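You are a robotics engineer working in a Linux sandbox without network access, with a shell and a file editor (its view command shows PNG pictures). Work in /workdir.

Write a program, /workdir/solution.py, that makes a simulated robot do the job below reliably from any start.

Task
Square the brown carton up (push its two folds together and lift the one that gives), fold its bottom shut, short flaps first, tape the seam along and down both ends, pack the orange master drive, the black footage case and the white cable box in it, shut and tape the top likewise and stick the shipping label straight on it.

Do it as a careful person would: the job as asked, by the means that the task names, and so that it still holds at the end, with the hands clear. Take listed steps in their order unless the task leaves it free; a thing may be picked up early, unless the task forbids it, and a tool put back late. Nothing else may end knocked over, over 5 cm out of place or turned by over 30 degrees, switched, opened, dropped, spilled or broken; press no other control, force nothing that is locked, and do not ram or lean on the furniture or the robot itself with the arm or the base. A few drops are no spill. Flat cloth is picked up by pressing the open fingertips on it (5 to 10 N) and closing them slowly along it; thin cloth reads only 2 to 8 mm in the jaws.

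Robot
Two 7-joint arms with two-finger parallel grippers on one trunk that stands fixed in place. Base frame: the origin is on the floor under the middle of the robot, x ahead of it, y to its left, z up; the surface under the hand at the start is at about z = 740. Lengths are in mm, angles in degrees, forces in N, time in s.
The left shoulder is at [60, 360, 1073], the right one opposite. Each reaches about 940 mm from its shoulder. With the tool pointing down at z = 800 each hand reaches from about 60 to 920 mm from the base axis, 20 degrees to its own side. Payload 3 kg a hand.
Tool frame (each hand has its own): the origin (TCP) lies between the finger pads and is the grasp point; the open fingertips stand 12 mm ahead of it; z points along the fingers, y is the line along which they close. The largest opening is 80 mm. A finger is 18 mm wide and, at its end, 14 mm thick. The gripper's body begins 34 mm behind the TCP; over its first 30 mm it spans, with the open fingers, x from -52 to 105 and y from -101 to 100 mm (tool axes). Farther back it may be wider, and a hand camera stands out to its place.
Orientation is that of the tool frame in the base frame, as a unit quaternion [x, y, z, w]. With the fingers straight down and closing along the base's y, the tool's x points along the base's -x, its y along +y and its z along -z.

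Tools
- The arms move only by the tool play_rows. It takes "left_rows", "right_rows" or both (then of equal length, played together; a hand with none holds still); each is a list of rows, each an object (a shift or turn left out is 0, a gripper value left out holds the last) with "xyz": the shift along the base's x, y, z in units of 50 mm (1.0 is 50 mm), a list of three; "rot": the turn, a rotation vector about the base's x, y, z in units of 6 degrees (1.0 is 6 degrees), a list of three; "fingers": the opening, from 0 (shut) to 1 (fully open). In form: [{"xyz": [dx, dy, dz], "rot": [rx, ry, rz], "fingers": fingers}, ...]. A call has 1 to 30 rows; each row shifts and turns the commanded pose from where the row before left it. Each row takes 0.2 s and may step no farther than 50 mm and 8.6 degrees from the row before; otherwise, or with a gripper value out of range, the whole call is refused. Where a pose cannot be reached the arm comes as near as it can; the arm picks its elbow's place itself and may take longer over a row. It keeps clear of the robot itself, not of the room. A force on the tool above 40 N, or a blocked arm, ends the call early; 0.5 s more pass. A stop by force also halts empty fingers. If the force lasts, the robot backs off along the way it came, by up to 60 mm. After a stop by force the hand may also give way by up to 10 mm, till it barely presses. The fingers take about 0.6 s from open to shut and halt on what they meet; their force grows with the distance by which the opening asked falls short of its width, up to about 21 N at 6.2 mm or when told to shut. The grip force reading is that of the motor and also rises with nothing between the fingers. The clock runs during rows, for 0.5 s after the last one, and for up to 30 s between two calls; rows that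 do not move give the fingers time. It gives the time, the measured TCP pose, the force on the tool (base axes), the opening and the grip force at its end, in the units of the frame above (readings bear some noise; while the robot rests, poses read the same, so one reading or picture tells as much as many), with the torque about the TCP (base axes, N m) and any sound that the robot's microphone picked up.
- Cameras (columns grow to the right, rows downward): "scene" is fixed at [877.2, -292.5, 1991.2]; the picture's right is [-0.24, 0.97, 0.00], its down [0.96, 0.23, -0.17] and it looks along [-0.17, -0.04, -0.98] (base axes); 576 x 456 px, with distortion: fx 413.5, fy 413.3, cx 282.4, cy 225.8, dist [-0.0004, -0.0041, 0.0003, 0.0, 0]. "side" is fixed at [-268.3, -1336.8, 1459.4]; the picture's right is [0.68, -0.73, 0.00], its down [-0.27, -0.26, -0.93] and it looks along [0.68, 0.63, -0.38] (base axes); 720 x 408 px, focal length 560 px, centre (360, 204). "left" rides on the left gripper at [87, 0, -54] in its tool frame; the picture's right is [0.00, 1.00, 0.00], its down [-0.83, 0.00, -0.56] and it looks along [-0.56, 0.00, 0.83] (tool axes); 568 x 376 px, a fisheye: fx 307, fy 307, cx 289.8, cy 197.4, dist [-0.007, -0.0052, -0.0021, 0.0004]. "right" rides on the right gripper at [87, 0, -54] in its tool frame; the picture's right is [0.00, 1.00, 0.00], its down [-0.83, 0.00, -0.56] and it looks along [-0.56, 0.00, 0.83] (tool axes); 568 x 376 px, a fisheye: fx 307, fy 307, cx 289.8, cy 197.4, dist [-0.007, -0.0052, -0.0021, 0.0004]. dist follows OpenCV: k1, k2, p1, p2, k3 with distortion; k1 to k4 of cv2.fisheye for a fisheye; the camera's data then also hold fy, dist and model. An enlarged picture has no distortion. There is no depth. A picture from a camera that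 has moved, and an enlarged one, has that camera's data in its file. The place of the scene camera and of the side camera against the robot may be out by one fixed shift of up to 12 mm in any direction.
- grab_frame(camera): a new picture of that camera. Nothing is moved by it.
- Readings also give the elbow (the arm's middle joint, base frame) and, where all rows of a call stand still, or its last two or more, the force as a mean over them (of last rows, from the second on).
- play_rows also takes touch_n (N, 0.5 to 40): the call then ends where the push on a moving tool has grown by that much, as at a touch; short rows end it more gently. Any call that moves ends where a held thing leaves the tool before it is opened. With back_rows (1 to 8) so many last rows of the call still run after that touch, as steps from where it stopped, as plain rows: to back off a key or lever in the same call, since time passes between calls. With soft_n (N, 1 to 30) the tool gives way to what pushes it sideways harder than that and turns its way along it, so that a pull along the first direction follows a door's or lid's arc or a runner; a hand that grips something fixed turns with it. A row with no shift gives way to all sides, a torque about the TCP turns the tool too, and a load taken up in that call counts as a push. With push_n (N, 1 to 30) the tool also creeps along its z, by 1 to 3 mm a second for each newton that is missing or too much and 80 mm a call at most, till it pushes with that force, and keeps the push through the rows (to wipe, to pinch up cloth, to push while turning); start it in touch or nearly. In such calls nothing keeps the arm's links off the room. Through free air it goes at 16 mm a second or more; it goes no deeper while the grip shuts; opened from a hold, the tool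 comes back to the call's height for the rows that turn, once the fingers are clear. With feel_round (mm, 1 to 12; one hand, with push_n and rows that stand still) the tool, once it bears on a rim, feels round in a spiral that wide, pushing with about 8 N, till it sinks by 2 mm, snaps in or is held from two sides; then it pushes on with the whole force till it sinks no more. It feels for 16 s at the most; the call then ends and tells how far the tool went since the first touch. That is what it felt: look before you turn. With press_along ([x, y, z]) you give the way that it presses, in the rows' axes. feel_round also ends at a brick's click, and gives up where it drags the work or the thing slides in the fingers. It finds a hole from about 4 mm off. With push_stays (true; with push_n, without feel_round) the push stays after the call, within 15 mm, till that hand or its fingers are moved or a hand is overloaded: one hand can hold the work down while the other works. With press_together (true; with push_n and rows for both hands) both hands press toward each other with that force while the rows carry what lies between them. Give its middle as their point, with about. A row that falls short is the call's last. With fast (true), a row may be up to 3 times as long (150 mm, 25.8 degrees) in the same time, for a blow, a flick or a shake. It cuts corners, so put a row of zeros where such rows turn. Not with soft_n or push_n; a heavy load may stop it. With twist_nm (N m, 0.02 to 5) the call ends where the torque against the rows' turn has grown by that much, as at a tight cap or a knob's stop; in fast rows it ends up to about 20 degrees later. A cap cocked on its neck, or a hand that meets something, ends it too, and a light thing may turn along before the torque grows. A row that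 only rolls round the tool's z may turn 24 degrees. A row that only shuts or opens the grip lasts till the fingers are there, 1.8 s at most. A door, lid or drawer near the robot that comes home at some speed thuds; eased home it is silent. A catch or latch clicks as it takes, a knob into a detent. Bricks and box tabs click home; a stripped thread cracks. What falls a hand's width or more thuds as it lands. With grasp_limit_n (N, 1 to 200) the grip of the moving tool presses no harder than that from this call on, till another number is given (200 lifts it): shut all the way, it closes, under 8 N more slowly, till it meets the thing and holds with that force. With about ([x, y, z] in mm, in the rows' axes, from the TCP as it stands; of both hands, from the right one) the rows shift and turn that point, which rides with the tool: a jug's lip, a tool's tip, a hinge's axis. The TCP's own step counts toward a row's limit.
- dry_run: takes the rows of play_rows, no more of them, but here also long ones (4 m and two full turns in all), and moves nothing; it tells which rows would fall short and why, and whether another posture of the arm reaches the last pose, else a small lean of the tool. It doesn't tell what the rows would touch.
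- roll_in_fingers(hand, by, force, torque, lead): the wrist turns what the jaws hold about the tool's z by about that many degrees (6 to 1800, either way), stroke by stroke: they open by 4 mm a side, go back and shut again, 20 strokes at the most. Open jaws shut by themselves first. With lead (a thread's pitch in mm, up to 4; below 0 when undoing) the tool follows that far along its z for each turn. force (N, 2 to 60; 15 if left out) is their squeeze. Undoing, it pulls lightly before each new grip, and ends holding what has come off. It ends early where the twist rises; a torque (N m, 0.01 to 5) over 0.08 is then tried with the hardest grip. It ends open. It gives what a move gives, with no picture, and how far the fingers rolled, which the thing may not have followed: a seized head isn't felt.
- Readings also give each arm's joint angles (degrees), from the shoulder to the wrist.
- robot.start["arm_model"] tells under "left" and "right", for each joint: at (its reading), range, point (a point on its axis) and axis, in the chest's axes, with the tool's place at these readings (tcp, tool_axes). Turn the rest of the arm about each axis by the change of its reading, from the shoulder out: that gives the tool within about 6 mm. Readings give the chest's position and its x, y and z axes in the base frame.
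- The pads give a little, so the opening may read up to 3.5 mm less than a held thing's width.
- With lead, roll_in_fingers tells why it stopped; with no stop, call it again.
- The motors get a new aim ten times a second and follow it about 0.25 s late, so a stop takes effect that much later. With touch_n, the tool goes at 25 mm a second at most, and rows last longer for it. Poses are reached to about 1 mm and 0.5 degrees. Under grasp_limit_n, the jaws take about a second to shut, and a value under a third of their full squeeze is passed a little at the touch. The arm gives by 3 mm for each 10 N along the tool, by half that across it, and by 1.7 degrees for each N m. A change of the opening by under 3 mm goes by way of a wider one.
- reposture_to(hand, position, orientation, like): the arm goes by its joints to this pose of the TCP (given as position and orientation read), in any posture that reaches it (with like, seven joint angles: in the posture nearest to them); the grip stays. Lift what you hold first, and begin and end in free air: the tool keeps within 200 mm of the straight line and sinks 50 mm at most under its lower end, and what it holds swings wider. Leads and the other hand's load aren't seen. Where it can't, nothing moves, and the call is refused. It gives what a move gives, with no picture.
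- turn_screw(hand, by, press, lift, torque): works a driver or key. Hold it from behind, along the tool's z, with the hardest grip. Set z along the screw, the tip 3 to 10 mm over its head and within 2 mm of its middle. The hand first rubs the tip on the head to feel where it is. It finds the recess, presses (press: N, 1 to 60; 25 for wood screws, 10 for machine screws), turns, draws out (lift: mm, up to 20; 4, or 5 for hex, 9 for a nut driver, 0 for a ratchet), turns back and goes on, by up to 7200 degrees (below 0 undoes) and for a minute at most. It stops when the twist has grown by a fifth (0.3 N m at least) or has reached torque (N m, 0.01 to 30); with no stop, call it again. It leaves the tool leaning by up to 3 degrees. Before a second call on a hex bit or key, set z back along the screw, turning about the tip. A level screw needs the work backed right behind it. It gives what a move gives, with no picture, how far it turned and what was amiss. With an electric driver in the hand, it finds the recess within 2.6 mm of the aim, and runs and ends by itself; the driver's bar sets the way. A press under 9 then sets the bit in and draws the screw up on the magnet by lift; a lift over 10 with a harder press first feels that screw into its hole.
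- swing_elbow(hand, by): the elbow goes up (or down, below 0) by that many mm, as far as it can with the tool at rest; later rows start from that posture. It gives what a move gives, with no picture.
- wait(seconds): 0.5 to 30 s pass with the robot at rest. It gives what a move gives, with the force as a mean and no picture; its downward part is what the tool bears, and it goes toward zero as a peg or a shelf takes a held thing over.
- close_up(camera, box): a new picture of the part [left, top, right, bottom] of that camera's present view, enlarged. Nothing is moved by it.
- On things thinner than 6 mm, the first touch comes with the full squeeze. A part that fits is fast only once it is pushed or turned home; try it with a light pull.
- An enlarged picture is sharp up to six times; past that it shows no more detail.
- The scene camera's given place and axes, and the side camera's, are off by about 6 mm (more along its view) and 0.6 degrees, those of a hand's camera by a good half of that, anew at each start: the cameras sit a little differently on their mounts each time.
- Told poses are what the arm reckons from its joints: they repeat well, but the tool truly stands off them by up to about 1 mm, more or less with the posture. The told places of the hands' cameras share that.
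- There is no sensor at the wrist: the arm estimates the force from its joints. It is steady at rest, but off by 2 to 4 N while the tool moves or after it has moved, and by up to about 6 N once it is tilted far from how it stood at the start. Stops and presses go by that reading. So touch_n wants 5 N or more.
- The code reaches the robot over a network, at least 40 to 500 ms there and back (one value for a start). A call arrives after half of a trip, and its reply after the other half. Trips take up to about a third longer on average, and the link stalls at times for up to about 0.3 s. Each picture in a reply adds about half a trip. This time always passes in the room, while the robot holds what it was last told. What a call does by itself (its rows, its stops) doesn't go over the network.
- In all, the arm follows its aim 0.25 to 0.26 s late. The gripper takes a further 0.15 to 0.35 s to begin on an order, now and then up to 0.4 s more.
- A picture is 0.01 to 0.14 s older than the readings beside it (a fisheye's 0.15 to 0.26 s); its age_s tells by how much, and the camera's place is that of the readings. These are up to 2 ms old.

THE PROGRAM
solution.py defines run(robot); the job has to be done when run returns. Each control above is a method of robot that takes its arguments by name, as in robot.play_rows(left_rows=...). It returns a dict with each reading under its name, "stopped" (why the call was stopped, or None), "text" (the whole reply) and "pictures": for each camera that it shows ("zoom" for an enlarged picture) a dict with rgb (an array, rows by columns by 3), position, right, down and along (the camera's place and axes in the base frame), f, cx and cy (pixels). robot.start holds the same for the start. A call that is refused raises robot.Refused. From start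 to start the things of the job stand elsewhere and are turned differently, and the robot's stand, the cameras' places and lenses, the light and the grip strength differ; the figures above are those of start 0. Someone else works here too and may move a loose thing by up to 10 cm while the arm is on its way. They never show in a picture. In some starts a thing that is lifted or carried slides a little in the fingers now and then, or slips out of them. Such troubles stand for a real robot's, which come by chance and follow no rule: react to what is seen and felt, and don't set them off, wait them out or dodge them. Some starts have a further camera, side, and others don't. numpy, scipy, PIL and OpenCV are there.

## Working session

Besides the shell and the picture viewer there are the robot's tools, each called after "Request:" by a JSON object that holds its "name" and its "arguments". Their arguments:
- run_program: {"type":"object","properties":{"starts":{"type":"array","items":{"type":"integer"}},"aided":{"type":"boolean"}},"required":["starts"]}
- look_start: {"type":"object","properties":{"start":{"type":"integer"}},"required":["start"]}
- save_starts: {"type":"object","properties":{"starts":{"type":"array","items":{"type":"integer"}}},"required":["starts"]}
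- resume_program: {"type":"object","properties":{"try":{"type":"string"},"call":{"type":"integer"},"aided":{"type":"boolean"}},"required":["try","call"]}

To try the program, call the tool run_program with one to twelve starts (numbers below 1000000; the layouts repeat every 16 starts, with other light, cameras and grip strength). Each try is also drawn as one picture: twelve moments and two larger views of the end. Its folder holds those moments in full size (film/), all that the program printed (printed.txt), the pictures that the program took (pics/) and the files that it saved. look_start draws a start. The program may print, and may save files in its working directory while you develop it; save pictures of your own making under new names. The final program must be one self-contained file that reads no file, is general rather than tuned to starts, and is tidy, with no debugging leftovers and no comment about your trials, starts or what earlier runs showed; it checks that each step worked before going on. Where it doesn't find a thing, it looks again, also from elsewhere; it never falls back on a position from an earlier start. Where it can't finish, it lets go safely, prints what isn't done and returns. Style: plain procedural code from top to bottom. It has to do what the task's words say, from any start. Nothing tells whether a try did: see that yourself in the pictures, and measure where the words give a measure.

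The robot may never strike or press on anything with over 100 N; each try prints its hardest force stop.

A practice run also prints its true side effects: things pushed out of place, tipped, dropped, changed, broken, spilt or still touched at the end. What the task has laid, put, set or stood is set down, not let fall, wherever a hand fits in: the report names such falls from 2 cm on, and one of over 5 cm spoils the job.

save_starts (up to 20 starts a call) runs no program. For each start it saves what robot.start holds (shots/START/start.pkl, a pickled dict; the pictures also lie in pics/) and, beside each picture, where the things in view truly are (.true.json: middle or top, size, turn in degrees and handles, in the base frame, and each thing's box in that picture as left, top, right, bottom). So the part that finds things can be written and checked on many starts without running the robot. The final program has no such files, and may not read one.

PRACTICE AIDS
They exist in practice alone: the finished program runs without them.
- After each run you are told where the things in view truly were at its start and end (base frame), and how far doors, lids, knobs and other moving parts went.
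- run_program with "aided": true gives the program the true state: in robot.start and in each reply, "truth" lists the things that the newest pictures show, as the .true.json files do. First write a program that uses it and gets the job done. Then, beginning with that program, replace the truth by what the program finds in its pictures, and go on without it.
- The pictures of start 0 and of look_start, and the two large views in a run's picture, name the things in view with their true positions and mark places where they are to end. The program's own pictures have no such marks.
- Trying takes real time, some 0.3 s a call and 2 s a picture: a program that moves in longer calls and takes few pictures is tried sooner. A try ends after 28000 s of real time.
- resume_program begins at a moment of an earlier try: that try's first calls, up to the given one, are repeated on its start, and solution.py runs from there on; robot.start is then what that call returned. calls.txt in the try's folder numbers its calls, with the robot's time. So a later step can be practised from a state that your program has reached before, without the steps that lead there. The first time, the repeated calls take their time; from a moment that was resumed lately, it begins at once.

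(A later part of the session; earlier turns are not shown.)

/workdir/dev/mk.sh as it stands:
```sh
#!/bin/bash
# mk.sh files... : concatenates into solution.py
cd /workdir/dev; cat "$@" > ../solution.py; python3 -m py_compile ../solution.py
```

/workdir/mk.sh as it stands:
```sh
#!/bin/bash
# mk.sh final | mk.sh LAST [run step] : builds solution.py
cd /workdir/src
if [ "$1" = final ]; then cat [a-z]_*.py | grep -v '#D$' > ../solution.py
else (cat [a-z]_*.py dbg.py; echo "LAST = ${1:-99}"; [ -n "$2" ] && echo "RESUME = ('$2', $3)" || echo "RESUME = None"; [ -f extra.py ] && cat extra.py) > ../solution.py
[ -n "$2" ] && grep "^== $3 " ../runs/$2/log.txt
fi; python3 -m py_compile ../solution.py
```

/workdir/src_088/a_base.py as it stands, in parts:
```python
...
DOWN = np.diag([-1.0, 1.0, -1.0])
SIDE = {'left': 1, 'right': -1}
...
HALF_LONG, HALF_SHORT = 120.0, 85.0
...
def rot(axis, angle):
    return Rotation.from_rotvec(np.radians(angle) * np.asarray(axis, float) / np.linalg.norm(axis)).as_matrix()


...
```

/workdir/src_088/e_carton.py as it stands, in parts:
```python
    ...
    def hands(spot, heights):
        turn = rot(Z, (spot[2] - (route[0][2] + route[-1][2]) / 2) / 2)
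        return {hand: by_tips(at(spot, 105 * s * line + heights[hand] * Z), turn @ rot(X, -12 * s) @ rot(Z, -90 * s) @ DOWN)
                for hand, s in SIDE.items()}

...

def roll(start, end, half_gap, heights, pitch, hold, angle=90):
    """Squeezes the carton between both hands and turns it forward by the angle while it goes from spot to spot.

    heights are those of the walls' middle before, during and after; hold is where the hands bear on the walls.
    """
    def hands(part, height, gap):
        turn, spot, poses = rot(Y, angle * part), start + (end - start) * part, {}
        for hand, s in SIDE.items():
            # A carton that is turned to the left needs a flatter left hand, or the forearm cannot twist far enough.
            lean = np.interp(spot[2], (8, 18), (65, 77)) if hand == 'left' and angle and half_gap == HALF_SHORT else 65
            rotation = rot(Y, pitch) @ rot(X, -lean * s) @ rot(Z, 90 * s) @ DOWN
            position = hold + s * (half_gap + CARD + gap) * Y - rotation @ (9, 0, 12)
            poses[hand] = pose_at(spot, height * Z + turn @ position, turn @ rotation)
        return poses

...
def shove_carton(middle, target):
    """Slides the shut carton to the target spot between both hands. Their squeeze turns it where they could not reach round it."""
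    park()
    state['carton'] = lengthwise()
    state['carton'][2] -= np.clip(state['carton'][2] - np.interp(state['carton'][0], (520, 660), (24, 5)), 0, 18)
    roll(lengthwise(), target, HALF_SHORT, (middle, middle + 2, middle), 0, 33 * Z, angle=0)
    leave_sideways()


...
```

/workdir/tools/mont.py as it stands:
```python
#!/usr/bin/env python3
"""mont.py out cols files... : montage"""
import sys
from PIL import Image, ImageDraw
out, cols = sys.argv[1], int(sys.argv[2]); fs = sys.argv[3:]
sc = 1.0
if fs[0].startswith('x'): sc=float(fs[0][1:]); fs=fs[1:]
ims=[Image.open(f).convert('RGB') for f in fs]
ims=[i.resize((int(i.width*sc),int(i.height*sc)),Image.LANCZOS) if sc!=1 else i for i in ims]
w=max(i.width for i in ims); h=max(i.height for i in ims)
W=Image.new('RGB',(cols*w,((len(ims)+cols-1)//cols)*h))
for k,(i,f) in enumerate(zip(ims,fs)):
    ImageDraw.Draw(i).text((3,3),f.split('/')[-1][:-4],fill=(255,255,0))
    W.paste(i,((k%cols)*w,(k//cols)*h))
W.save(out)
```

View /workdir/runs/087_start195/film/09_982s.png

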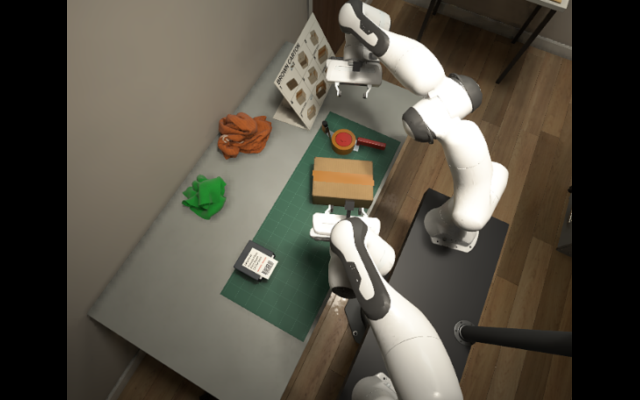

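```bash
cd /workdir && python3 - <<'E'
p='src/e_carton.py'; s=open(p).read()
s=s.replace("def roll(start, end, half_gap, heights, pitch, hold, angle=90):","def roll(start, end, half_gap, heights, pitch, hold, angle=90, right_lean=65):")
s=s.replace("""        for hand, s in SIDE.items():
            # A carton that is turned to the left needs a flatter left hand, or the forearm cannot twist far enough.
            lean = np.interp(spot[2], (8, 18), (65, 77)) if hand == 'left' and angle and half_gap == HALF_SHORT else 65
            rotation = rot(Y, pitch) @ rot(X, -lean * s) @ rot(Z, 90 * s) @ DOWN
""","""        # A carton that is turned to the left needs a flatter left hand, or the forearm cannot twist far enough.
        left_lean = np.interp(spot[2], (8, 18), (65, 77)) if angle and half_gap == HALF_SHORT else 65
        for (hand, s), lean in zip(SIDE.items(), (left_lean, right_lean)):
            rotation = rot(Y, pitch) @ rot(X, -lean * s) @ rot(Z, 90 * s) @ DOWN
""")
s=s.replace('''    """Slides the shut carton to the target spot between both hands. Their squeeze turns it where they could not reach round it."""
''','''    """Slides the shut carton to the target spot between both hands, the right one steep enough to clear the tape gun.

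    If the carton is turned too far for the hands to reach round it, their squeeze turns it back.
    """
''')
s=s.replace("0, 33 * Z, angle=0)","0, 33 * Z, angle=0, right_lean=48)")
open(p,'w').write(s)
E
./mk.sh 99 && time python3 tools/mock.py "range(16)" "[9,10,11]" 2>&1 | cut -c1-200
```

```text
0 work [ 595.  -222.    14.5] pack [ 567. -172.   32.] 735
Done: the carton is packed, taped and labelled.
1 work [ 565.  -270.    10.1] pack [ 530. -205.   32.] 735
Done: the carton is packed, taped and labelled.
2 work [ 595.  -270.     9.5] pack [ 530. -205.   32.] 735
Done: the carton is packed, taped and labelled.
3 work [ 595.  -190.    17.6] pack [ 570. -165.   32.] 732
Done: the carton is packed, taped and labelled.
4 work [ 610.  -240.    12.3] pack [ 620. -115.   32.] 734
Done: the carton is packed, taped and labelled.
5 work [ 595.  -240.    12.6] pack [ 545. -190.   32.] 733
Done: the carton is packed, taped and labelled.
6 work [ 595.  -239.    12.7] pack [ 561.8 -172.7   32. ] 732
Done: the carton is packed, taped and labelled.
7 work [ 595.  -295.     6.9] pack [ 500. -225.   32.] 732
Done: the carton is packed, taped and labelled.
   close {'9 fold_short_flaps:1102 l feeder': 6, '9 fold_short_flaps:1103 l feeder': 6, '9 fold_short_flaps:1105 l feeder': 6}
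8 work [ 595.  -190.    17.6] pack [ 570. -165.   32.] 732
Done: the carton is packed, taped and labelled.
9 work [ 595.  -295.     6.9] pack [ 500. -225.   32.] 732
Done: the carton is packed, taped and labelled.
   close {'9 fold_short_flaps:1102 l feeder': 6, '9 fold_short_flaps:1103 l feeder': 6, '9 fold_short_flaps:1105 l feeder': 6}
10 work [ 595.  -177.    18.9] pack [ 578. -157.   32.] 732
Done: the carton is packed, taped and labelled.
11 work [ 595.  -279.     8.6] pack [ 510. -219.   32.] 733
Done: the carton is packed, taped and labelled.
   close {'9 fold_short_flaps:1102 l feeder': 6, '9 fold_short_flaps:1103 l feeder': 6, '9 fold_short_flaps:1105 l feeder': 6}
12 work [ 595.  -270.     9.5] pack [ 528.9 -203.2   32. ] 733
Done: the carton is packed, taped and labelled.
13 work [ 565.  -270.    10.1] pack [ 530. -205.   32.] 735
Done: the carton is packed, taped and labelled.
14 work [ 595.  -270.     9.5] pack [ 533.1 -201.9   32. ] 735
Done: the carton is packed, taped and labelled.
15 work [ 595.  -240.    12.6] pack [ 545. -190.   32.] 733
Done: the carton is packed, taped and labelled.
sim time 332
real	1m10.450s
user	1m8.721s
sys	0m1.871s
```

```bash
cd /workdir && ./mk.sh final && python3 tools/unused.py; awk 'length>130' solution.py | wc -l; grep -c "truth\|dbg\|#D" solution.py; rm -rf src_088; cp -r src src_088; cp solution.py dev/final_088.py
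```

```text
undefined set()
0
0
```

Request:
{"name": "run_program", "arguments": {"starts": [211,212,213,214,215,216,217,218,219,220,221,222], "aided": false}}

```text
start 211: the program ran to its end; ended at 1197 s after 497 calls; force stops 0; side effects: none; picture: runs/088_start211/film.png
truly, at the start (base frame, mm): brown carton middle [492.0, -159.0, 746.0], turned -11.0 degrees; orange master drive middle [450.0, 100.0, 755.0], turned -88.0 degrees; brown carton inside top [484.0, -203.0, 832.0], turned -11.0 degrees; black footage case middle [576.0, 404.0, 752.0], turned 28.0 degrees; white cable box middle [407.0, 177.0, 760.0], turned -81.0 degrees; shipping label middle [635.0, 140.0, 819.0], turned -90.0 degrees; brown carton front bottom flap middle [475.0, -251.0, 746.0], turned to 0.0 degrees (shut 90.0, open 0.0); brown carton left bottom flap middle [441.0, -241.0, 753.0], turned to 0.0 degrees (shut 90.0, open 0.0); brown carton left wall middle [458.0, -153.0, 753.0], turned to 2.0 degrees (shut 90.0, open 0.0); green packing mat middle [545.0, -170.0, 742.0], turned -90.0 degrees; brown carton back bottom flap middle [642.0, -283.0, 756.0], turned to 0.0 degrees (shut 90.0, open 0.0); brown carton back wall middle [659.0, -191.0, 756.0], turned to 178.0 degrees (shut 90.0, open 0.0); brown carton right bottom flap middle [677.0, -285.0, 749.0], turned to -0.0 degrees (shut 90.0, open 0.0); brown carton left top flap middle [474.0, -64.0, 753.0], turned to 0.0 degrees (shut 90.0, open 0.0); brown carton front top flap middle [510.0, -67.0, 746.0], turned to 0.0 degrees (shut 90.0, open 0.0); label feeder middle [661.0, 140.0, 781.0], turned -90.0 degrees
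truly, at the end (base frame, mm): brown carton middle [596.0, -366.0, 796.0], turned 180.0 degrees; orange master drive middle [594.0, -293.0, 758.0], turned -180.0 degrees; brown carton inside top [596.0, -280.0, 752.0], turned 180.0 degrees; black footage case middle [594.0, -290.0, 781.0], turned -1.0 degrees; white cable box middle [595.0, -293.0, 809.0], turned 179.0 degrees; shipping label middle [593.0, -238.0, 849.0], turned -90.0 degrees
truly, parts that move: brown carton front bottom flap turns from 90 (shut) to 0 (open) degrees: 0 at the start, -0.3 to 90.4 on the way, 90 at the end; brown carton left bottom flap turns from 90 (shut) to 0 (open) degrees: 0 at the start, 0 to 162 on the way, 89.7 at the end; brown carton left wall turns from 90 (shut) to 0 (open) degrees: 2 at the start, 2 to 132.4 on the way, 87.8 at the end; brown carton back bottom flap turns from 90 (shut) to 0 (open) degrees: 0 at the start, 0 to 90.3 on the way, 90 at the end; brown carton back wall turns from 90 (shut) to 0 (open) degrees: 178 at the start, 47.6 to 178 on the way, 92.2 at the end; brown carton right bottom flap turns from 90 (shut) to 0 (open) degrees: -0 at the start, -0.1 to 164.4 on the way, 89.7 at the end; brown carton left top flap turns from 90 (shut) to 0 (open) degrees: 0 at the start, 0 to 161.2 on the way, 91 at the end; brown carton front top flap turns from 90 (shut) to 0 (open) degrees: 0 at the start, -0.4 to 90.3 on the way, 90.1 at the end
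Done: the carton is packed, taped and labelled.

start 212: the program ran to its end; ended at 1049 s after 463 calls; force stops 0; side effects: none; picture: runs/088_start212/film.png
truly, at the start (base frame, mm): brown carton middle [656.0, -181.0, 746.0], turned -90.0 degrees; orange master drive middle [583.0, 24.0, 755.0], turned 96.0 degrees; brown carton inside top [611.0, -181.0, 832.0], turned -90.0 degrees; black footage case middle [567.0, 122.0, 756.0], turned -46.0 degrees; white cable box middle [644.0, 314.0, 758.0], turned 171.0 degrees; shipping label middle [785.0, 90.0, 819.0], turned -90.0 degrees; brown carton back wall middle [656.0, -351.0, 756.0], turned to 178.0 degrees (shut 90.0, open 0.0); brown carton back bottom flap middle [562.0, -351.0, 756.0], turned to 0.0 degrees (shut 90.0, open 0.0); green packing mat middle [695.0, -220.0, 742.0], turned -90.0 degrees; brown carton front bottom flap middle [562.0, -181.0, 746.0], turned to 0.0 degrees (shut 90.0, open 0.0); brown carton left wall middle [656.0, -146.0, 753.0], turned to 2.0 degrees (shut 90.0, open 0.0); brown carton left bottom flap middle [566.0, -146.0, 753.0], turned to 0.0 degrees (shut 90.0, open 0.0); brown carton right wall middle [656.0, -386.0, 749.0], turned to 2.0 degrees (shut 90.0, open 0.0); brown carton right bottom flap middle [566.0, -386.0, 749.0], turned to -0.0 degrees (shut 90.0, open 0.0); brown carton back top flap middle [749.0, -351.0, 756.0], turned to 0.0 degrees (shut 90.0, open 0.0); brown carton front top flap middle [750.0, -181.0, 746.0], turned to 0.0 degrees (shut 90.0, open 0.0)
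truly, at the end (base frame, mm): brown carton middle [628.0, -347.0, 796.0], turned -170.0 degrees; orange master drive middle [614.0, -275.0, 758.0], turned 10.0 degrees; brown carton inside top [613.0, -261.0, 752.0], turned -170.0 degrees; black footage case middle [615.0, -274.0, 781.0], turned 10.0 degrees; white cable box middle [614.0, -274.0, 809.0], turned -170.0 degrees; shipping label middle [605.0, -219.0, 849.0], turned -80.0 degrees
truly, parts that move: brown carton back wall turns from 90 (shut) to 0 (open) degrees: 178 at the start, 47.8 to 178 on the way, 92.2 at the end; brown carton back bottom flap turns from 90 (shut) to 0 (open) degrees: 0 at the start, 0 to 90.3 on the way, 90 at the end; brown carton front bottom flap turns from 90 (shut) to 0 (open) degrees: 0 at the start, -0.1 to 90.3 on the way, 90 at the end; brown carton left wall turns from 90 (shut) to 0 (open) degrees: 2 at the start, 2 to 132.2 on the way, 87.8 at the end; brown carton left bottom flap turns from 90 (shut) to 0 (open) degrees: 0 at the start, 0 to 162.6 on the way, 89.7 at the end; brown carton right wall turns from 90 (shut) to 0 (open) degrees: 2 at the start, 2 to 132.2 on the way, 87.8 at the end; brown carton right bottom flap turns from 90 (shut) to 0 (open) degrees: -0 at the start, -0 to 161.7 on the way, 89.7 at the end; brown carton back top flap turns from 90 (shut) to 0 (open) degrees: 0 at the start, -0.1 to 90.4 on the way, 90 at the end
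Done: the carton is packed, taped and labelled.

start 213: the program ran to its end; ended at 1084 s after 457 calls; force stops 0; side effects: none; picture: runs/088_start213/film.png
truly, at the start (base frame, mm): brown carton middle [530.0, -135.0, 746.0], turned -90.0 degrees; orange master drive middle [577.0, 264.0, 755.0], turned 50.0 degrees; brown carton inside top [485.0, -135.0, 832.0], turned -90.0 degrees; black footage case middle [445.0, 135.0, 756.0], turned -93.0 degrees; white cable box middle [432.0, 239.0, 760.0], turned -86.0 degrees; shipping label middle [635.0, 90.0, 819.0], turned -90.0 degrees; brown carton back top flap middle [624.0, -305.0, 756.0], turned to 0.0 degrees (shut 90.0, open 0.0); brown carton back wall middle [530.0, -305.0, 756.0], turned to 178.0 degrees (shut 90.0, open 0.0); brown carton right top flap middle [620.0, -340.0, 749.0], turned to -0.0 degrees (shut 90.0, open 0.0); green packing mat middle [545.0, -220.0, 742.0], turned -90.0 degrees; brown carton right wall middle [530.0, -340.0, 749.0], turned to 2.0 degrees (shut 90.0, open 0.0); brown carton front top flap middle [624.0, -135.0, 746.0], turned to 0.0 degrees (shut 90.0, open 0.0); brown carton left top flap middle [620.0, -100.0, 753.0], turned to 0.0 degrees (shut 90.0, open 0.0); brown carton back bottom flap middle [436.0, -305.0, 756.0], turned to 0.0 degrees (shut 90.0, open 0.0); brown carton left wall middle [530.0, -100.0, 753.0], turned to 2.0 degrees (shut 90.0, open 0.0); brown carton right bottom flap middle [440.0, -340.0, 749.0], turned to -0.0 degrees (shut 90.0, open 0.0)
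truly, at the end (base frame, mm): brown carton middle [593.0, -366.0, 796.0], turned 180.0 degrees; orange master drive middle [589.0, -290.0, 758.0], turned 0.0 degrees; brown carton inside top [593.0, -279.0, 752.0], turned 180.0 degrees; black footage case middle [590.0, -291.0, 781.0], turned 180.0 degrees; white cable box middle [589.0, -291.0, 809.0], turned 180.0 degrees; shipping label middle [591.0, -239.0, 849.0], turned -90.0 degrees
truly, parts that move: brown carton back top flap turns from 90 (shut) to 0 (open) degrees: 0 at the start, 0 to 90.4 on the way, 90.1 at the end; brown carton back wall turns from 90 (shut) to 0 (open) degrees: 178 at the start, 47.8 to 178 on the way, 92.2 at the end; brown carton right top flap turns from 90 (shut) to 0 (open) degrees: -0 at the start, -0 to 162 on the way, 93.8 at the end; brown carton right wall turns from 90 (shut) to 0 (open) degrees: 2 at the start, 2 to 132.2 on the way, 87.8 at the end; brown carton front top flap turns from 90 (shut) to 0 (open) degrees: 0 at the start, -0.5 to 90.4 on the way, 90.2 at the end; brown carton left top flap turns from 90 (shut) to 0 (open) degrees: 0 at the start, 0 to 164.4 on the way, 92.6 at the end; brown carton back bottom flap turns from 90 (shut) to 0 (open) degrees: 0 at the start, 0 to 90.3 on the way, 90 at the end; brown carton left wall turns from 90 (shut) to 0 (open) degrees: 2 at the start, 2 to 132.2 on the way, 87.8 at the end
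Done: the carton is packed, taped and labelled.

start 214: the program ran to its end; ended at 1220 s after 520 calls; force stops 0; side effects: none; picture: runs/088_start214/film.png
truly, at the start (base frame, mm): brown carton middle [622.0, -134.0, 746.0], turned -91.0 degrees; orange master drive middle [555.0, 32.0, 755.0], turned 92.0 degrees; brown carton inside top [577.0, -134.0, 832.0], turned -91.0 degrees; black footage case middle [680.0, 229.0, 756.0], turned 10.0 degrees; white cable box middle [571.0, 170.0, 760.0], turned 35.0 degrees; shipping label middle [730.0, 89.0, 819.0], turned -91.0 degrees; brown carton back wall middle [620.0, -304.0, 756.0], turned to 178.0 degrees (shut 90.0, open 0.0); green packing mat middle [636.0, -219.0, 742.0], turned -91.0 degrees; brown carton back top flap middle [714.0, -305.0, 756.0], turned to 0.0 degrees (shut 90.0, open 0.0); brown carton right wall middle [619.0, -339.0, 749.0], turned to 2.0 degrees (shut 90.0, open 0.0); brown carton back bottom flap middle [526.0, -303.0, 756.0], turned to 0.0 degrees (shut 90.0, open 0.0); brown carton right top flap middle [709.0, -340.0, 749.0], turned to -0.0 degrees (shut 90.0, open 0.0); brown carton right bottom flap middle [529.0, -338.0, 749.0], turned to -0.0 degrees (shut 90.0, open 0.0); brown carton left wall middle [622.0, -99.0, 753.0], turned to 2.0 degrees (shut 90.0, open 0.0); brown carton front top flap middle [716.0, -135.0, 746.0], turned to 0.0 degrees (shut 90.0, open 0.0); brown carton front bottom flap middle [528.0, -133.0, 746.0], turned to 0.0 degrees (shut 90.0, open 0.0)
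truly, at the end (base frame, mm): brown carton middle [615.0, -353.0, 796.0], turned -166.0 degrees; orange master drive middle [595.0, -282.0, 758.0], turned 14.0 degrees; brown carton inside top [594.0, -269.0, 752.0], turned -166.0 degrees; black footage case middle [594.0, -283.0, 781.0], turned 14.0 degrees; white cable box middle [594.0, -282.0, 809.0], turned 15.0 degrees; shipping label middle [581.0, -230.0, 849.0], turned -76.0 degrees
truly, parts that move: brown carton back wall turns from 90 (shut) to 0 (open) degrees: 178 at the start, 47.2 to 178 on the way, 92.2 at the end; brown carton back top flap turns from 90 (shut) to 0 (open) degrees: 0 at the start, 0 to 90.3 on the way, 90.1 at the end; brown carton right wall turns from 90 (shut) to 0 (open) degrees: 2 at the start, 2 to 132.8 on the way, 87.8 at the end; brown carton back bottom flap turns from 90 (shut) to 0 (open) degrees: 0 at the start, 0 to 90.3 on the way, 90 at the end; brown carton right top flap turns from 90 (shut) to 0 (open) degrees: -0 at the start, -0 to 161.5 on the way, 91.2 at the end; brown carton right bottom flap turns from 90 (shut) to 0 (open) degrees: -0 at the start, -0 to 163.5 on the way, 89.7 at the end; brown carton left wall turns from 90 (shut) to 0 (open) degrees: 2 at the start, 2 to 132.8 on the way, 87.8 at the end; brown carton front top flap turns from 90 (shut) to 0 (open) degrees: 0 at the start, -0.3 to 90.3 on the way, 90.2 at the end
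An attempt to tape the bottom failed: stopped in row 8 (right hand): the held thing left the tool; the commanded pose is now the measured one
Done: the carton is packed, taped and labelled.

start 215: the program ran to its end; ended at 1062 s after 495 calls; force stops 0; side effects: none; picture: runs/088_start215/film.png
truly, at the start (base frame, mm): brown carton middle [530.0, -235.0, 746.0], turned -90.0 degrees; orange master drive middle [450.0, -50.0, 755.0], turned -88.0 degrees; brown carton inside top [485.0, -235.0, 832.0], turned -90.0 degrees; black footage case middle [477.0, 217.0, 752.0], turned -116.0 degrees; white cable box middle [441.0, 42.0, 760.0], turned -112.0 degrees; shipping label middle [635.0, -10.0, 819.0], turned -90.0 degrees; brown carton back wall middle [530.0, -405.0, 756.0], turned to 178.0 degrees (shut 90.0, open 0.0); label feeder middle [661.0, -10.0, 781.0], turned -90.0 degrees; brown carton back top flap middle [624.0, -405.0, 756.0], turned to 0.0 degrees (shut 90.0, open 0.0); brown carton right wall middle [530.0, -440.0, 749.0], turned to 2.0 degrees (shut 90.0, open 0.0); green packing mat middle [545.0, -320.0, 742.0], turned -90.0 degrees; brown carton right top flap middle [620.0, -440.0, 749.0], turned to -0.0 degrees (shut 90.0, open 0.0); brown carton back bottom flap middle [436.0, -405.0, 756.0], turned to 0.0 degrees (shut 90.0, open 0.0); brown carton right bottom flap middle [440.0, -440.0, 749.0], turned to -0.0 degrees (shut 90.0, open 0.0); brown carton front top flap middle [624.0, -235.0, 746.0], turned to 0.0 degrees (shut 90.0, open 0.0); brown carton left wall middle [530.0, -200.0, 753.0], turned to 2.0 degrees (shut 90.0, open 0.0)
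truly, at the end (base frame, mm): brown carton middle [592.0, -382.0, 796.0], turned 180.0 degrees; orange master drive middle [591.0, -307.0, 758.0], turned 179.0 degrees; brown carton inside top [593.0, -296.0, 752.0], turned 180.0 degrees; black footage case middle [590.0, -307.0, 781.0], turned 180.0 degrees; white cable box middle [591.0, -308.0, 809.0], turned 179.0 degrees; shipping label middle [592.0, -251.0, 849.0], turned -90.0 degrees
truly, parts that move: brown carton back wall turns from 90 (shut) to 0 (open) degrees: 178 at the start, 46 to 178 on the way, 92.2 at the end; brown carton back top flap turns from 90 (shut) to 0 (open) degrees: 0 at the start, 0 to 90.3 on the way, 90 at the end; brown carton right wall turns from 90 (shut) to 0 (open) degrees: 2 at the start, 2 to 134 on the way, 87.8 at the end; brown carton right top flap turns from 90 (shut) to 0 (open) degrees: -0 at the start, -0 to 163.3 on the way, 90.8 at the end; brown carton back bottom flap turns from 90 (shut) to 0 (open) degrees: 0 at the start, 0 to 90.3 on the way, 90 at the end; brown carton right bottom flap turns from 90 (shut) to 0 (open) degrees: -0 at the start, -0 to 164.4 on the way, 89.7 at the end; brown carton front top flap turns from 90 (shut) to 0 (open) degrees: 0 at the start, -0.6 to 90.4 on the way, 90.2 at the end; brown carton left wall turns from 90 (shut) to 0 (open) degrees: 2 at the start, 2 to 134 on the way, 87.8 at the end
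Done: the carton is packed, taped and labelled.

start 216: the program ran to its end; ended at 1020 s after 474 calls; force stops 0; side effects: none; picture: runs/088_start216/film.png
truly, at the start (base frame, mm): brown carton middle [580.0, -85.0, 746.0], turned -90.0 degrees; orange master drive middle [551.0, 86.0, 755.0], turned -73.0 degrees; brown carton inside top [535.0, -85.0, 832.0], turned -90.0 degrees; black footage case middle [429.0, 150.0, 756.0], turned 177.0 degrees; white cable box middle [518.0, 364.0, 758.0], turned -146.0 degrees; shipping label middle [685.0, 140.0, 819.0], turned -90.0 degrees; brown carton back wall middle [580.0, -255.0, 756.0], turned to 178.0 degrees (shut 90.0, open 0.0); brown carton back top flap middle [674.0, -255.0, 756.0], turned to 0.0 degrees (shut 90.0, open 0.0); green packing mat middle [595.0, -170.0, 742.0], turned -90.0 degrees; brown carton back bottom flap middle [486.0, -255.0, 756.0], turned to 0.0 degrees (shut 90.0, open 0.0); brown carton left wall middle [580.0, -50.0, 753.0], turned to 2.0 degrees (shut 90.0, open 0.0); brown carton front top flap middle [674.0, -85.0, 746.0], turned to 0.0 degrees (shut 90.0, open 0.0); label feeder middle [711.0, 140.0, 781.0], turned -90.0 degrees; brown carton front bottom flap middle [486.0, -85.0, 746.0], turned to 0.0 degrees (shut 90.0, open 0.0); brown carton left top flap middle [670.0, -50.0, 753.0], turned to 0.0 degrees (shut 90.0, open 0.0); brown carton left bottom flap middle [490.0, -50.0, 753.0], turned to 0.0 degrees (shut 90.0, open 0.0)
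truly, at the end (base frame, mm): brown carton middle [597.0, -364.0, 796.0], turned -158.0 degrees; orange master drive middle [566.0, -298.0, 758.0], turned -159.0 degrees; brown carton inside top [565.0, -284.0, 752.0], turned -158.0 degrees; black footage case middle [566.0, -298.0, 781.0], turned -158.0 degrees; white cable box middle [567.0, -296.0, 809.0], turned -158.0 degrees; shipping label middle [547.0, -245.0, 849.0], turned -68.0 degrees
truly, parts that move: brown carton back wall turns from 90 (shut) to 0 (open) degrees: 178 at the start, 47.3 to 178 on the way, 92.2 at the end; brown carton back top flap turns from 90 (shut) to 0 (open) degrees: 0 at the start, 0 to 90.3 on the way, 90.1 at the end; brown carton back bottom flap turns from 90 (shut) to 0 (open) degrees: 0 at the start, 0 to 90.3 on the way, 90 at the end; brown carton left wall turns from 90 (shut) to 0 (open) degrees: 2 at the start, 2 to 132.7 on the way, 87.8 at the end; brown carton front top flap turns from 90 (shut) to 0 (open) degrees: 0 at the start, -0.7 to 90.3 on the way, 90.1 at the end; brown carton front bottom flap turns from 90 (shut) to 0 (open) degrees: 0 at the start, -0.3 to 90.3 on the way, 90 at the end; brown carton left top flap turns from 90 (shut) to 0 (open) degrees: 0 at the start, 0 to 162.3 on the way, 90.5 at the end; brown carton left bottom flap turns from 90 (shut) to 0 (open) degrees: 0 at the start, 0 to 162.4 on the way, 89.7 at the end
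Done: the carton is packed, taped and labelled.

start 217: the program ran to its end; ended at 1296 s after 577 calls; force stops 1, the hardest at 40 N; side effects: none; picture: runs/088_start217/film.png
truly, at the start (base frame, mm): brown carton middle [610.0, -265.0, 746.0], turned -51.0 degrees; orange master drive middle [420.0, -108.0, 755.0], turned 125.0 degrees; brown carton inside top [575.0, -293.0, 832.0], turned -51.0 degrees; black footage case middle [624.0, 120.0, 756.0], turned 117.0 degrees; white cable box middle [403.0, 155.0, 760.0], turned -160.0 degrees; shipping label middle [635.0, -10.0, 819.0], turned -90.0 degrees; brown carton back bottom flap middle [645.0, -456.0, 756.0], turned to 0.0 degrees (shut 90.0, open 0.0); brown carton front bottom flap middle [537.0, -325.0, 746.0], turned to 0.0 degrees (shut 90.0, open 0.0); green packing mat middle [545.0, -320.0, 742.0], turned -90.0 degrees; brown carton left bottom flap middle [518.0, -295.0, 753.0], turned to 0.0 degrees (shut 90.0, open 0.0); brown carton right bottom flap middle [670.0, -481.0, 749.0], turned to -0.0 degrees (shut 90.0, open 0.0); brown carton back wall middle [718.0, -397.0, 756.0], turned to 178.0 degrees (shut 90.0, open 0.0); brown carton left wall middle [588.0, -238.0, 753.0], turned to 2.0 degrees (shut 90.0, open 0.0); label feeder middle [661.0, -10.0, 781.0], turned -90.0 degrees; red tape gun middle [554.0, -666.0, 773.0], turned 10.0 degrees; brown carton back top flap middle [790.0, -337.0, 756.0], turned to 0.0 degrees (shut 90.0, open 0.0)
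truly, at the end (base frame, mm): brown carton middle [593.0, -382.0, 796.0], turned 180.0 degrees; orange master drive middle [591.0, -308.0, 758.0], turned -180.0 degrees; brown carton inside top [594.0, -295.0, 752.0], turned 180.0 degrees; black footage case middle [591.0, -307.0, 781.0], turned 0.0 degrees; white cable box middle [591.0, -309.0, 809.0], turned -180.0 degrees; shipping label middle [591.0, -251.0, 849.0], turned -90.0 degrees
truly, parts that move: brown carton back bottom flap turns from 90 (shut) to 0 (open) degrees: 0 at the start, 0 to 90.4 on the way, 90 at the end; brown carton front bottom flap turns from 90 (shut) to 0 (open) degrees: 0 at the start, -0.3 to 90.4 on the way, 90 at the end; brown carton left bottom flap turns from 90 (shut) to 0 (open) degrees: 0 at the start, 0 to 162.9 on the way, 90.7 at the end; brown carton right bottom flap turns from 90 (shut) to 0 (open) degrees: -0 at the start, -0.1 to 165 on the way, 91.2 at the end; brown carton back wall turns from 90 (shut) to 0 (open) degrees: 178 at the start, 47 to 178 on the way, 92.2 at the end; brown carton left wall turns from 90 (shut) to 0 (open) degrees: 2 at the start, 2 to 133 on the way, 87.8 at the end; brown carton back top flap turns from 90 (shut) to 0 (open) degrees: 0 at the start, 0 to 90.3 on the way, 90.1 at the end; brown carton front top flap turns from 90 (shut) to 0 (open) degrees: 0 at the start, -0.8 to 90.4 on the way, 90.2 at the end
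An attempt to tape the bottom failed: stopped (right hand): the held thing left the tool; the commanded pose is now the measured one
An attempt to tape the top failed: the right hand has lost its load
Done: the carton is packed, taped and labelled.

start 218: the program ran to its end; ended at 1039 s after 474 calls; force stops 0; side effects: none; picture: runs/088_start218/film.png
truly, at the start (base frame, mm): brown carton middle [573.0, -72.0, 746.0], turned -90.0 degrees; orange master drive middle [648.0, 309.0, 755.0], turned -77.0 degrees; brown carton inside top [529.0, -72.0, 832.0], turned -90.0 degrees; black footage case middle [522.0, 104.0, 756.0], turned -113.0 degrees; white cable box middle [448.0, 305.0, 760.0], turned -24.0 degrees; shipping label middle [680.0, 152.0, 819.0], turned -90.0 degrees; brown carton back top flap middle [666.0, -242.0, 756.0], turned to 0.0 degrees (shut 90.0, open 0.0); green packing mat middle [588.0, -157.0, 742.0], turned -90.0 degrees; brown carton front top flap middle [667.0, -73.0, 746.0], turned to 0.0 degrees (shut 90.0, open 0.0); brown carton back wall middle [572.0, -242.0, 756.0], turned to 178.0 degrees (shut 90.0, open 0.0); brown carton left top flap middle [663.0, -37.0, 753.0], turned to 0.0 degrees (shut 90.0, open 0.0); brown carton right wall middle [572.0, -277.0, 749.0], turned to 2.0 degrees (shut 90.0, open 0.0); brown carton left wall middle [573.0, -37.0, 753.0], turned to 2.0 degrees (shut 90.0, open 0.0); brown carton back bottom flap middle [478.0, -241.0, 756.0], turned to 0.0 degrees (shut 90.0, open 0.0); brown carton front bottom flap middle [479.0, -71.0, 746.0], turned to 0.0 degrees (shut 90.0, open 0.0); brown carton right bottom flap middle [482.0, -276.0, 749.0], turned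 to -0.0 degrees (shut 90.0, open 0.0)
truly, at the end (base frame, mm): brown carton middle [587.0, -368.0, 796.0], turned -158.0 degrees; orange master drive middle [556.0, -300.0, 758.0], turned -159.0 degrees; brown carton inside top [555.0, -288.0, 752.0], turned -158.0 degrees; black footage case middle [556.0, -300.0, 781.0], turned -158.0 degrees; white cable box middle [557.0, -300.0, 809.0], turned 22.0 degrees; shipping label middle [538.0, -250.0, 849.0], turned -69.0 degrees
truly, parts that move: brown carton back top flap turns from 90 (shut) to 0 (open) degrees: 0 at the start, -0.1 to 90.4 on the way, 90.2 at the end; brown carton front top flap turns from 90 (shut) to 0 (open) degrees: 0 at the start, -0.4 to 90.4 on the way, 90.2 at the end; brown carton back wall turns from 90 (shut) to 0 (open) degrees: 178 at the start, 47.6 to 178 on the way, 92.2 at the end; brown carton left top flap turns from 90 (shut) to 0 (open) degrees: 0 at the start, 0 to 162.7 on the way, 94.8 at the end; brown carton right wall turns from 90 (shut) to 0 (open) degrees: 2 at the start, 2 to 132.4 on the way, 87.8 at the end; brown carton left wall turns from 90 (shut) to 0 (open) degrees: 2 at the start, 2 to 132.4 on the way, 87.8 at the end; brown carton back bottom flap turns from 90 (shut) to 0 (open) degrees: 0 at the start, 0 to 90.3 on the way, 90 at the end; brown carton front bottom flap turns from 90 (shut) to 0 (open) degrees: 0 at the start, -0.2 to 90.4 on the way, 90 at the end
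Done: the carton is packed, taped and labelled.

start 219: the program ran to its end; ended at 1313 s after 570 calls; force stops 0; side effects: none; picture: runs/088_start219/film.png
truly, at the start (base frame, mm): brown carton middle [530.0, -219.0, 746.0], turned -90.0 degrees; orange master drive middle [420.0, 216.0, 751.0], turned -93.0 degrees; brown carton inside top [486.0, -219.0, 832.0], turned -90.0 degrees; black footage case middle [410.0, 25.0, 756.0], turned 140.0 degrees; white cable box middle [531.0, 87.0, 760.0], turned 120.0 degrees; shipping label middle [636.0, 5.0, 819.0], turned -90.0 degrees; label feeder middle [662.0, 5.0, 781.0], turned -90.0 degrees; brown carton front bottom flap middle [437.0, -219.0, 746.0], turned to 0.0 degrees (shut 90.0, open 0.0); brown carton left bottom flap middle [441.0, -184.0, 753.0], turned to 0.0 degrees (shut 90.0, open 0.0); brown carton back bottom flap middle [436.0, -389.0, 756.0], turned to 0.0 degrees (shut 90.0, open 0.0); brown carton left wall middle [531.0, -184.0, 753.0], turned to 2.0 degrees (shut 90.0, open 0.0); green packing mat middle [545.0, -304.0, 742.0], turned -90.0 degrees; brown carton back wall middle [530.0, -389.0, 756.0], turned to 178.0 degrees (shut 90.0, open 0.0); brown carton right bottom flap middle [440.0, -424.0, 749.0], turned to -0.0 degrees (shut 90.0, open 0.0); brown carton right wall middle [530.0, -424.0, 749.0], turned to 2.0 degrees (shut 90.0, open 0.0); brown carton left top flap middle [620.0, -185.0, 753.0], turned to 0.0 degrees (shut 90.0, open 0.0)
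truly, at the end (base frame, mm): brown carton middle [592.0, -367.0, 796.0], turned 180.0 degrees; orange master drive middle [591.0, -293.0, 758.0], turned 180.0 degrees; brown carton inside top [592.0, -280.0, 752.0], turned 180.0 degrees; black footage case middle [590.0, -295.0, 781.0], turned 179.0 degrees; white cable box middle [590.0, -292.0, 809.0], turned 180.0 degrees; shipping label middle [591.0, -238.0, 849.0], turned -90.0 degrees
truly, parts that move: brown carton front bottom flap turns from 90 (shut) to 0 (open) degrees: 0 at the start, -0.4 to 90.3 on the way, 89.9 at the end; brown carton left bottom flap turns from 90 (shut) to 0 (open) degrees: 0 at the start, 0 to 161.4 on the way, 89.7 at the end; brown carton back bottom flap turns from 90 (shut) to 0 (open) degrees: 0 at the start, 0 to 90.3 on the way, 90 at the end; brown carton left wall turns from 90 (shut) to 0 (open) degrees: 2 at the start, 2 to 132.9 on the way, 87.8 at the end; brown carton back wall turns from 90 (shut) to 0 (open) degrees: 178 at the start, 47.1 to 178 on the way, 92.2 at the end; brown carton right bottom flap turns from 90 (shut) to 0 (open) degrees: -0 at the start, -0 to 162.6 on the way, 89.7 at the end; brown carton right wall turns from 90 (shut) to 0 (open) degrees: 2 at the start, 2 to 132.9 on the way, 87.8 at the end; brown carton left top flap turns from 90 (shut) to 0 (open) degrees: 0 at the start, 0 to 161 on the way, 90.4 at the end
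An attempt to tape the top failed: the tape does not run along the seam and down both ends
Done: the carton is packed, taped and labelled.

start 220: the program ran to its end; ended at 1027 s after 482 calls; force stops 0; side effects: none; picture: runs/088_start220/film.png
truly, at the start (base frame, mm): brown carton middle [524.0, -184.0, 746.0], turned -89.0 degrees; orange master drive middle [402.0, 207.0, 755.0], turned 103.0 degrees; brown carton inside top [480.0, -184.0, 832.0], turned -89.0 degrees; black footage case middle [546.0, 74.0, 756.0], turned -176.0 degrees; white cable box middle [525.0, 248.0, 758.0], turned -147.0 degrees; shipping label middle [627.0, 42.0, 819.0], turned -89.0 degrees; brown carton back top flap middle [620.0, -353.0, 756.0], turned to 0.0 degrees (shut 90.0, open 0.0); green packing mat middle [540.0, -268.0, 742.0], turned -89.0 degrees; brown carton back wall middle [526.0, -354.0, 756.0], turned to 178.0 degrees (shut 90.0, open 0.0); brown carton front top flap middle [618.0, -183.0, 746.0], turned to 0.0 degrees (shut 90.0, open 0.0); brown carton right top flap middle [616.0, -388.0, 749.0], turned to -0.0 degrees (shut 90.0, open 0.0); brown carton left top flap middle [614.0, -148.0, 753.0], turned to 0.0 degrees (shut 90.0, open 0.0); brown carton right wall middle [526.0, -389.0, 749.0], turned to 2.0 degrees (shut 90.0, open 0.0); brown carton left wall middle [524.0, -149.0, 753.0], turned to 2.0 degrees (shut 90.0, open 0.0); label feeder middle [653.0, 43.0, 781.0], turned -89.0 degrees; brown carton back bottom flap middle [432.0, -355.0, 756.0], turned to 0.0 degrees (shut 90.0, open 0.0)
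truly, at the end (base frame, mm): brown carton middle [594.0, -367.0, 796.0], turned 180.0 degrees; orange master drive middle [593.0, -293.0, 758.0], turned 0.0 degrees; brown carton inside top [594.0, -281.0, 752.0], turned 180.0 degrees; black footage case middle [593.0, -293.0, 781.0], turned -180.0 degrees; white cable box middle [591.0, -294.0, 809.0], turned -180.0 degrees; shipping label middle [591.0, -239.0, 849.0], turned -89.0 degrees
truly, parts that move: brown carton back top flap turns from 90 (shut) to 0 (open) degrees: 0 at the start, 0 to 90.3 on the way, 90.1 at the end; brown carton back wall turns from 90 (shut) to 0 (open) degrees: 178 at the start, 46.8 to 178 on the way, 92.2 at the end; brown carton front top flap turns from 90 (shut) to 0 (open) degrees: 0 at the start, -0.6 to 90.3 on the way, 90.1 at the end; brown carton right top flap turns from 90 (shut) to 0 (open) degrees: -0 at the start, -0 to 164 on the way, 90.1 at the end; brown carton left top flap turns from 90 (shut) to 0 (open) degrees: 0 at the start, 0 to 164.5 on the way, 90.4 at the end; brown carton right wall turns from 90 (shut) to 0 (open) degrees: 2 at the start, 2 to 133.2 on the way, 87.8 at the end; brown carton left wall turns from 90 (shut) to 0 (open) degrees: 2 at the start, 2 to 133.2 on the way, 87.8 at the end; brown carton back bottom flap turns from 90 (shut) to 0 (open) degrees: 0 at the start, 0 to 90.3 on the way, 90 at the end
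Done: the carton is packed, taped and labelled.

start 221: the program ran to its end; ended at 1083 s after 495 calls; force stops 0; side effects: none; picture: runs/088_start221/film.png
truly, at the start (base frame, mm): brown carton middle [507.0, -236.0, 746.0], turned -9.0 degrees; orange master drive middle [400.0, 0.0, 755.0], turned -88.0 degrees; brown carton inside top [500.0, -280.0, 832.0], turned -9.0 degrees; black footage case middle [496.0, 297.0, 752.0], turned -4.0 degrees; white cable box middle [540.0, 184.0, 760.0], turned -118.0 degrees; shipping label middle [585.0, 40.0, 819.0], turned -90.0 degrees; brown carton back bottom flap middle [660.0, -355.0, 756.0], turned to 0.0 degrees (shut 90.0, open 0.0); label feeder middle [611.0, 40.0, 781.0], turned -90.0 degrees; brown carton back wall middle [674.0, -262.0, 756.0], turned to 178.0 degrees (shut 90.0, open 0.0); brown carton front bottom flap middle [492.0, -329.0, 746.0], turned to 0.0 degrees (shut 90.0, open 0.0); brown carton right bottom flap middle [695.0, -356.0, 749.0], turned to -0.0 degrees (shut 90.0, open 0.0); green packing mat middle [495.0, -270.0, 742.0], turned -90.0 degrees; brown carton left bottom flap middle [458.0, -319.0, 753.0], turned to 0.0 degrees (shut 90.0, open 0.0); brown carton left wall middle [472.0, -230.0, 753.0], turned to 2.0 degrees (shut 90.0, open 0.0); brown carton back top flap middle [689.0, -169.0, 756.0], turned to 0.0 degrees (shut 90.0, open 0.0); brown carton front top flap middle [521.0, -143.0, 746.0], turned to 0.0 degrees (shut 90.0, open 0.0)
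truly, at the end (base frame, mm): brown carton middle [556.0, -366.0, 796.0], turned 180.0 degrees; orange master drive middle [555.0, -292.0, 758.0], turned 180.0 degrees; brown carton inside top [556.0, -280.0, 752.0], turned 180.0 degrees; black footage case middle [553.0, -291.0, 781.0], turned 1.0 degrees; white cable box middle [554.0, -291.0, 809.0], turned -179.0 degrees; shipping label middle [550.0, -237.0, 849.0], turned -89.0 degrees
truly, parts that move: brown carton back bottom flap turns from 90 (shut) to 0 (open) degrees: 0 at the start, 0 to 90.3 on the way, 90 at the end; brown carton back wall turns from 90 (shut) to 0 (open) degrees: 178 at the start, 47 to 178 on the way, 92.2 at the end; brown carton front bottom flap turns from 90 (shut) to 0 (open) degrees: 0 at the start, 0 to 90.3 on the way, 90 at the end; brown carton right bottom flap turns from 90 (shut) to 0 (open) degrees: -0 at the start, -0.1 to 162.4 on the way, 89.7 at the end; brown carton left bottom flap turns from 90 (shut) to 0 (open) degrees: 0 at the start, 0 to 162.4 on the way, 89.7 at the end; brown carton left wall turns from 90 (shut) to 0 (open) degrees: 2 at the start, 2 to 133 on the way, 87.8 at the end; brown carton back top flap turns from 90 (shut) to 0 (open) degrees: 0 at the start, -0.7 to 90.3 on the way, 90.1 at the end; brown carton front top flap turns from 90 (shut) to 0 (open) degrees: 0 at the start, -0.5 to 90.3 on the way, 90.1 at the end
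Done: the carton is packed, taped and labelled.

start 222: the program ran to its end; ended at 1022 s after 478 calls; force stops 0; side effects: none; picture: runs/088_start222/film.png
truly, at the start (base frame, mm): brown carton middle [523.0, -182.0, 746.0], turned -91.0 degrees; orange master drive middle [608.0, 162.0, 755.0], turned -114.0 degrees; brown carton inside top [478.0, -182.0, 832.0], turned -91.0 degrees; black footage case middle [418.0, 64.0, 756.0], turned -26.0 degrees; white cable box middle [459.0, 221.0, 760.0], turned -166.0 degrees; shipping label middle [631.0, 41.0, 819.0], turned -91.0 degrees; label feeder middle [657.0, 41.0, 781.0], turned -91.0 degrees; brown carton front bottom flap middle [429.0, -181.0, 746.0], turned to 0.0 degrees (shut 90.0, open 0.0); brown carton left bottom flap middle [433.0, -146.0, 753.0], turned to 0.0 degrees (shut 90.0, open 0.0); brown carton left wall middle [523.0, -147.0, 753.0], turned to 2.0 degrees (shut 90.0, open 0.0); green packing mat middle [536.0, -268.0, 742.0], turned -91.0 degrees; brown carton back bottom flap middle [426.0, -351.0, 756.0], turned to 0.0 degrees (shut 90.0, open 0.0); brown carton back wall middle [520.0, -352.0, 756.0], turned to 178.0 degrees (shut 90.0, open 0.0); brown carton front top flap middle [616.0, -184.0, 746.0], turned to 0.0 degrees (shut 90.0, open 0.0); brown carton left top flap middle [613.0, -149.0, 753.0], turned to 0.0 degrees (shut 90.0, open 0.0); brown carton right bottom flap middle [430.0, -386.0, 749.0], turned to -0.0 degrees (shut 90.0, open 0.0)
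truly, at the end (base frame, mm): brown carton middle [592.0, -367.0, 796.0], turned 180.0 degrees; orange master drive middle [588.0, -293.0, 758.0], turned -180.0 degrees; brown carton inside top [592.0, -280.0, 752.0], turned 180.0 degrees; black footage case middle [589.0, -293.0, 781.0], turned 0.0 degrees; white cable box middle [588.0, -297.0, 809.0], turned -180.0 degrees; shipping label middle [592.0, -236.0, 849.0], turned -90.0 degrees
truly, parts that move: brown carton front bottom flap turns from 90 (shut) to 0 (open) degrees: 0 at the start, -0.4 to 90.3 on the way, 90 at the end; brown carton left bottom flap turns from 90 (shut) to 0 (open) degrees: 0 at the start, 0 to 163.7 on the way, 89.7 at the end; brown carton left wall turns from 90 (shut) to 0 (open) degrees: 2 at the start, 2 to 134.2 on the way, 87.8 at the end; brown carton back bottom flap turns from 90 (shut) to 0 (open) degrees: 0 at the start, 0 to 90.3 on the way, 90 at the end; brown carton back wall turns from 90 (shut) to 0 (open) degrees: 178 at the start, 45.8 to 178 on the way, 92.2 at the end; brown carton front top flap turns from 90 (shut) to 0 (open) degrees: 0 at the start, -0.4 to 90.4 on the way, 90.2 at the end; brown carton left top flap turns from 90 (shut) to 0 (open) degrees: 0 at the start, 0 to 163.4 on the way, 91.9 at the end; brown carton right bottom flap turns from 90 (shut) to 0 (open) degrees: -0 at the start, -0 to 162.4 on the way, 89.7 at the end
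Done: the carton is packed, taped and labelled.
```

```bash
cd /workdir && cat tools/endpics.py | head -40; python3 tools/endpics.py runs/088_start21[1-6]; ls -t pics | head -3
```

```text
import sys,os,json
for d in sys.argv[1:]:
    ns=sorted(n[:-4] for n in os.listdir(d+'/pics') if n.endswith('.png'))
    for a,n in zip(ns,ns[1:]):
        if n.endswith('zoom') and a.endswith('right'):
            j=json.load(open(f'{d}/pics/{n}.json'))
            if j['position'][2]<1250: print(f'{d}/pics/{n}.png')
runs/088_start211/pics/233_zoom.png
runs/088_start211/pics/238_zoom.png
runs/088_start211/pics/465_zoom.png
runs/088_start211/pics/470_zoom.png
runs/088_start211/pics/475_zoom.png
runs/088_start212/pics/193_zoom.png
runs/088_start212/pics/198_zoom.png
runs/088_start212/pics/450_zoom.png
runs/088_start212/pics/455_zoom.png
runs/088_start213/pics/195_zoom.png
runs/088_start213/pics/200_zoom.png
runs/088_start213/pics/427_zoom.png
runs/088_start213/pics/432_zoom.png
runs/088_start214/pics/256_zoom.png
runs/088_start214/pics/261_zoom.png
runs/088_start214/pics/510_zoom.png
runs/088_start214/pics/515_zoom.png
runs/088_start215/pics/195_zoom.png
runs/088_start215/pics/200_zoom.png
runs/088_start215/pics/466_zoom.png
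runs/088_start215/pics/471_zoom.png
runs/088_start216/pics/214_zoom.png
runs/088_start216/pics/219_zoom.png
runs/088_start216/pics/463_zoom.png
runs/088_start216/pics/468_zoom.png
m.png
v.jpg
m2.png
```

```bash
cd /workdir && for s in $(seq 211 222); do echo $s $(python3 tools/endpics.py runs/088_start$s | wc -l); done | tr '\n' ';'; python3 tools/mont.py /workdir/pics/m.png 8 x0.4 $(python3 tools/endpics.py runs/088_start2*); python3 tools/mont.py /workdir/pics/m2.png 4 x0.75 $(for s in $(seq 211 222); do ls runs/088_start$s/pics/*zoom.png | tail -2 | head -1; done)
```

```text
211 5;212 4;213 4;214 4;215 4;216 4;217 5;218 4;219 11;220 6;221 4;222 5;
```

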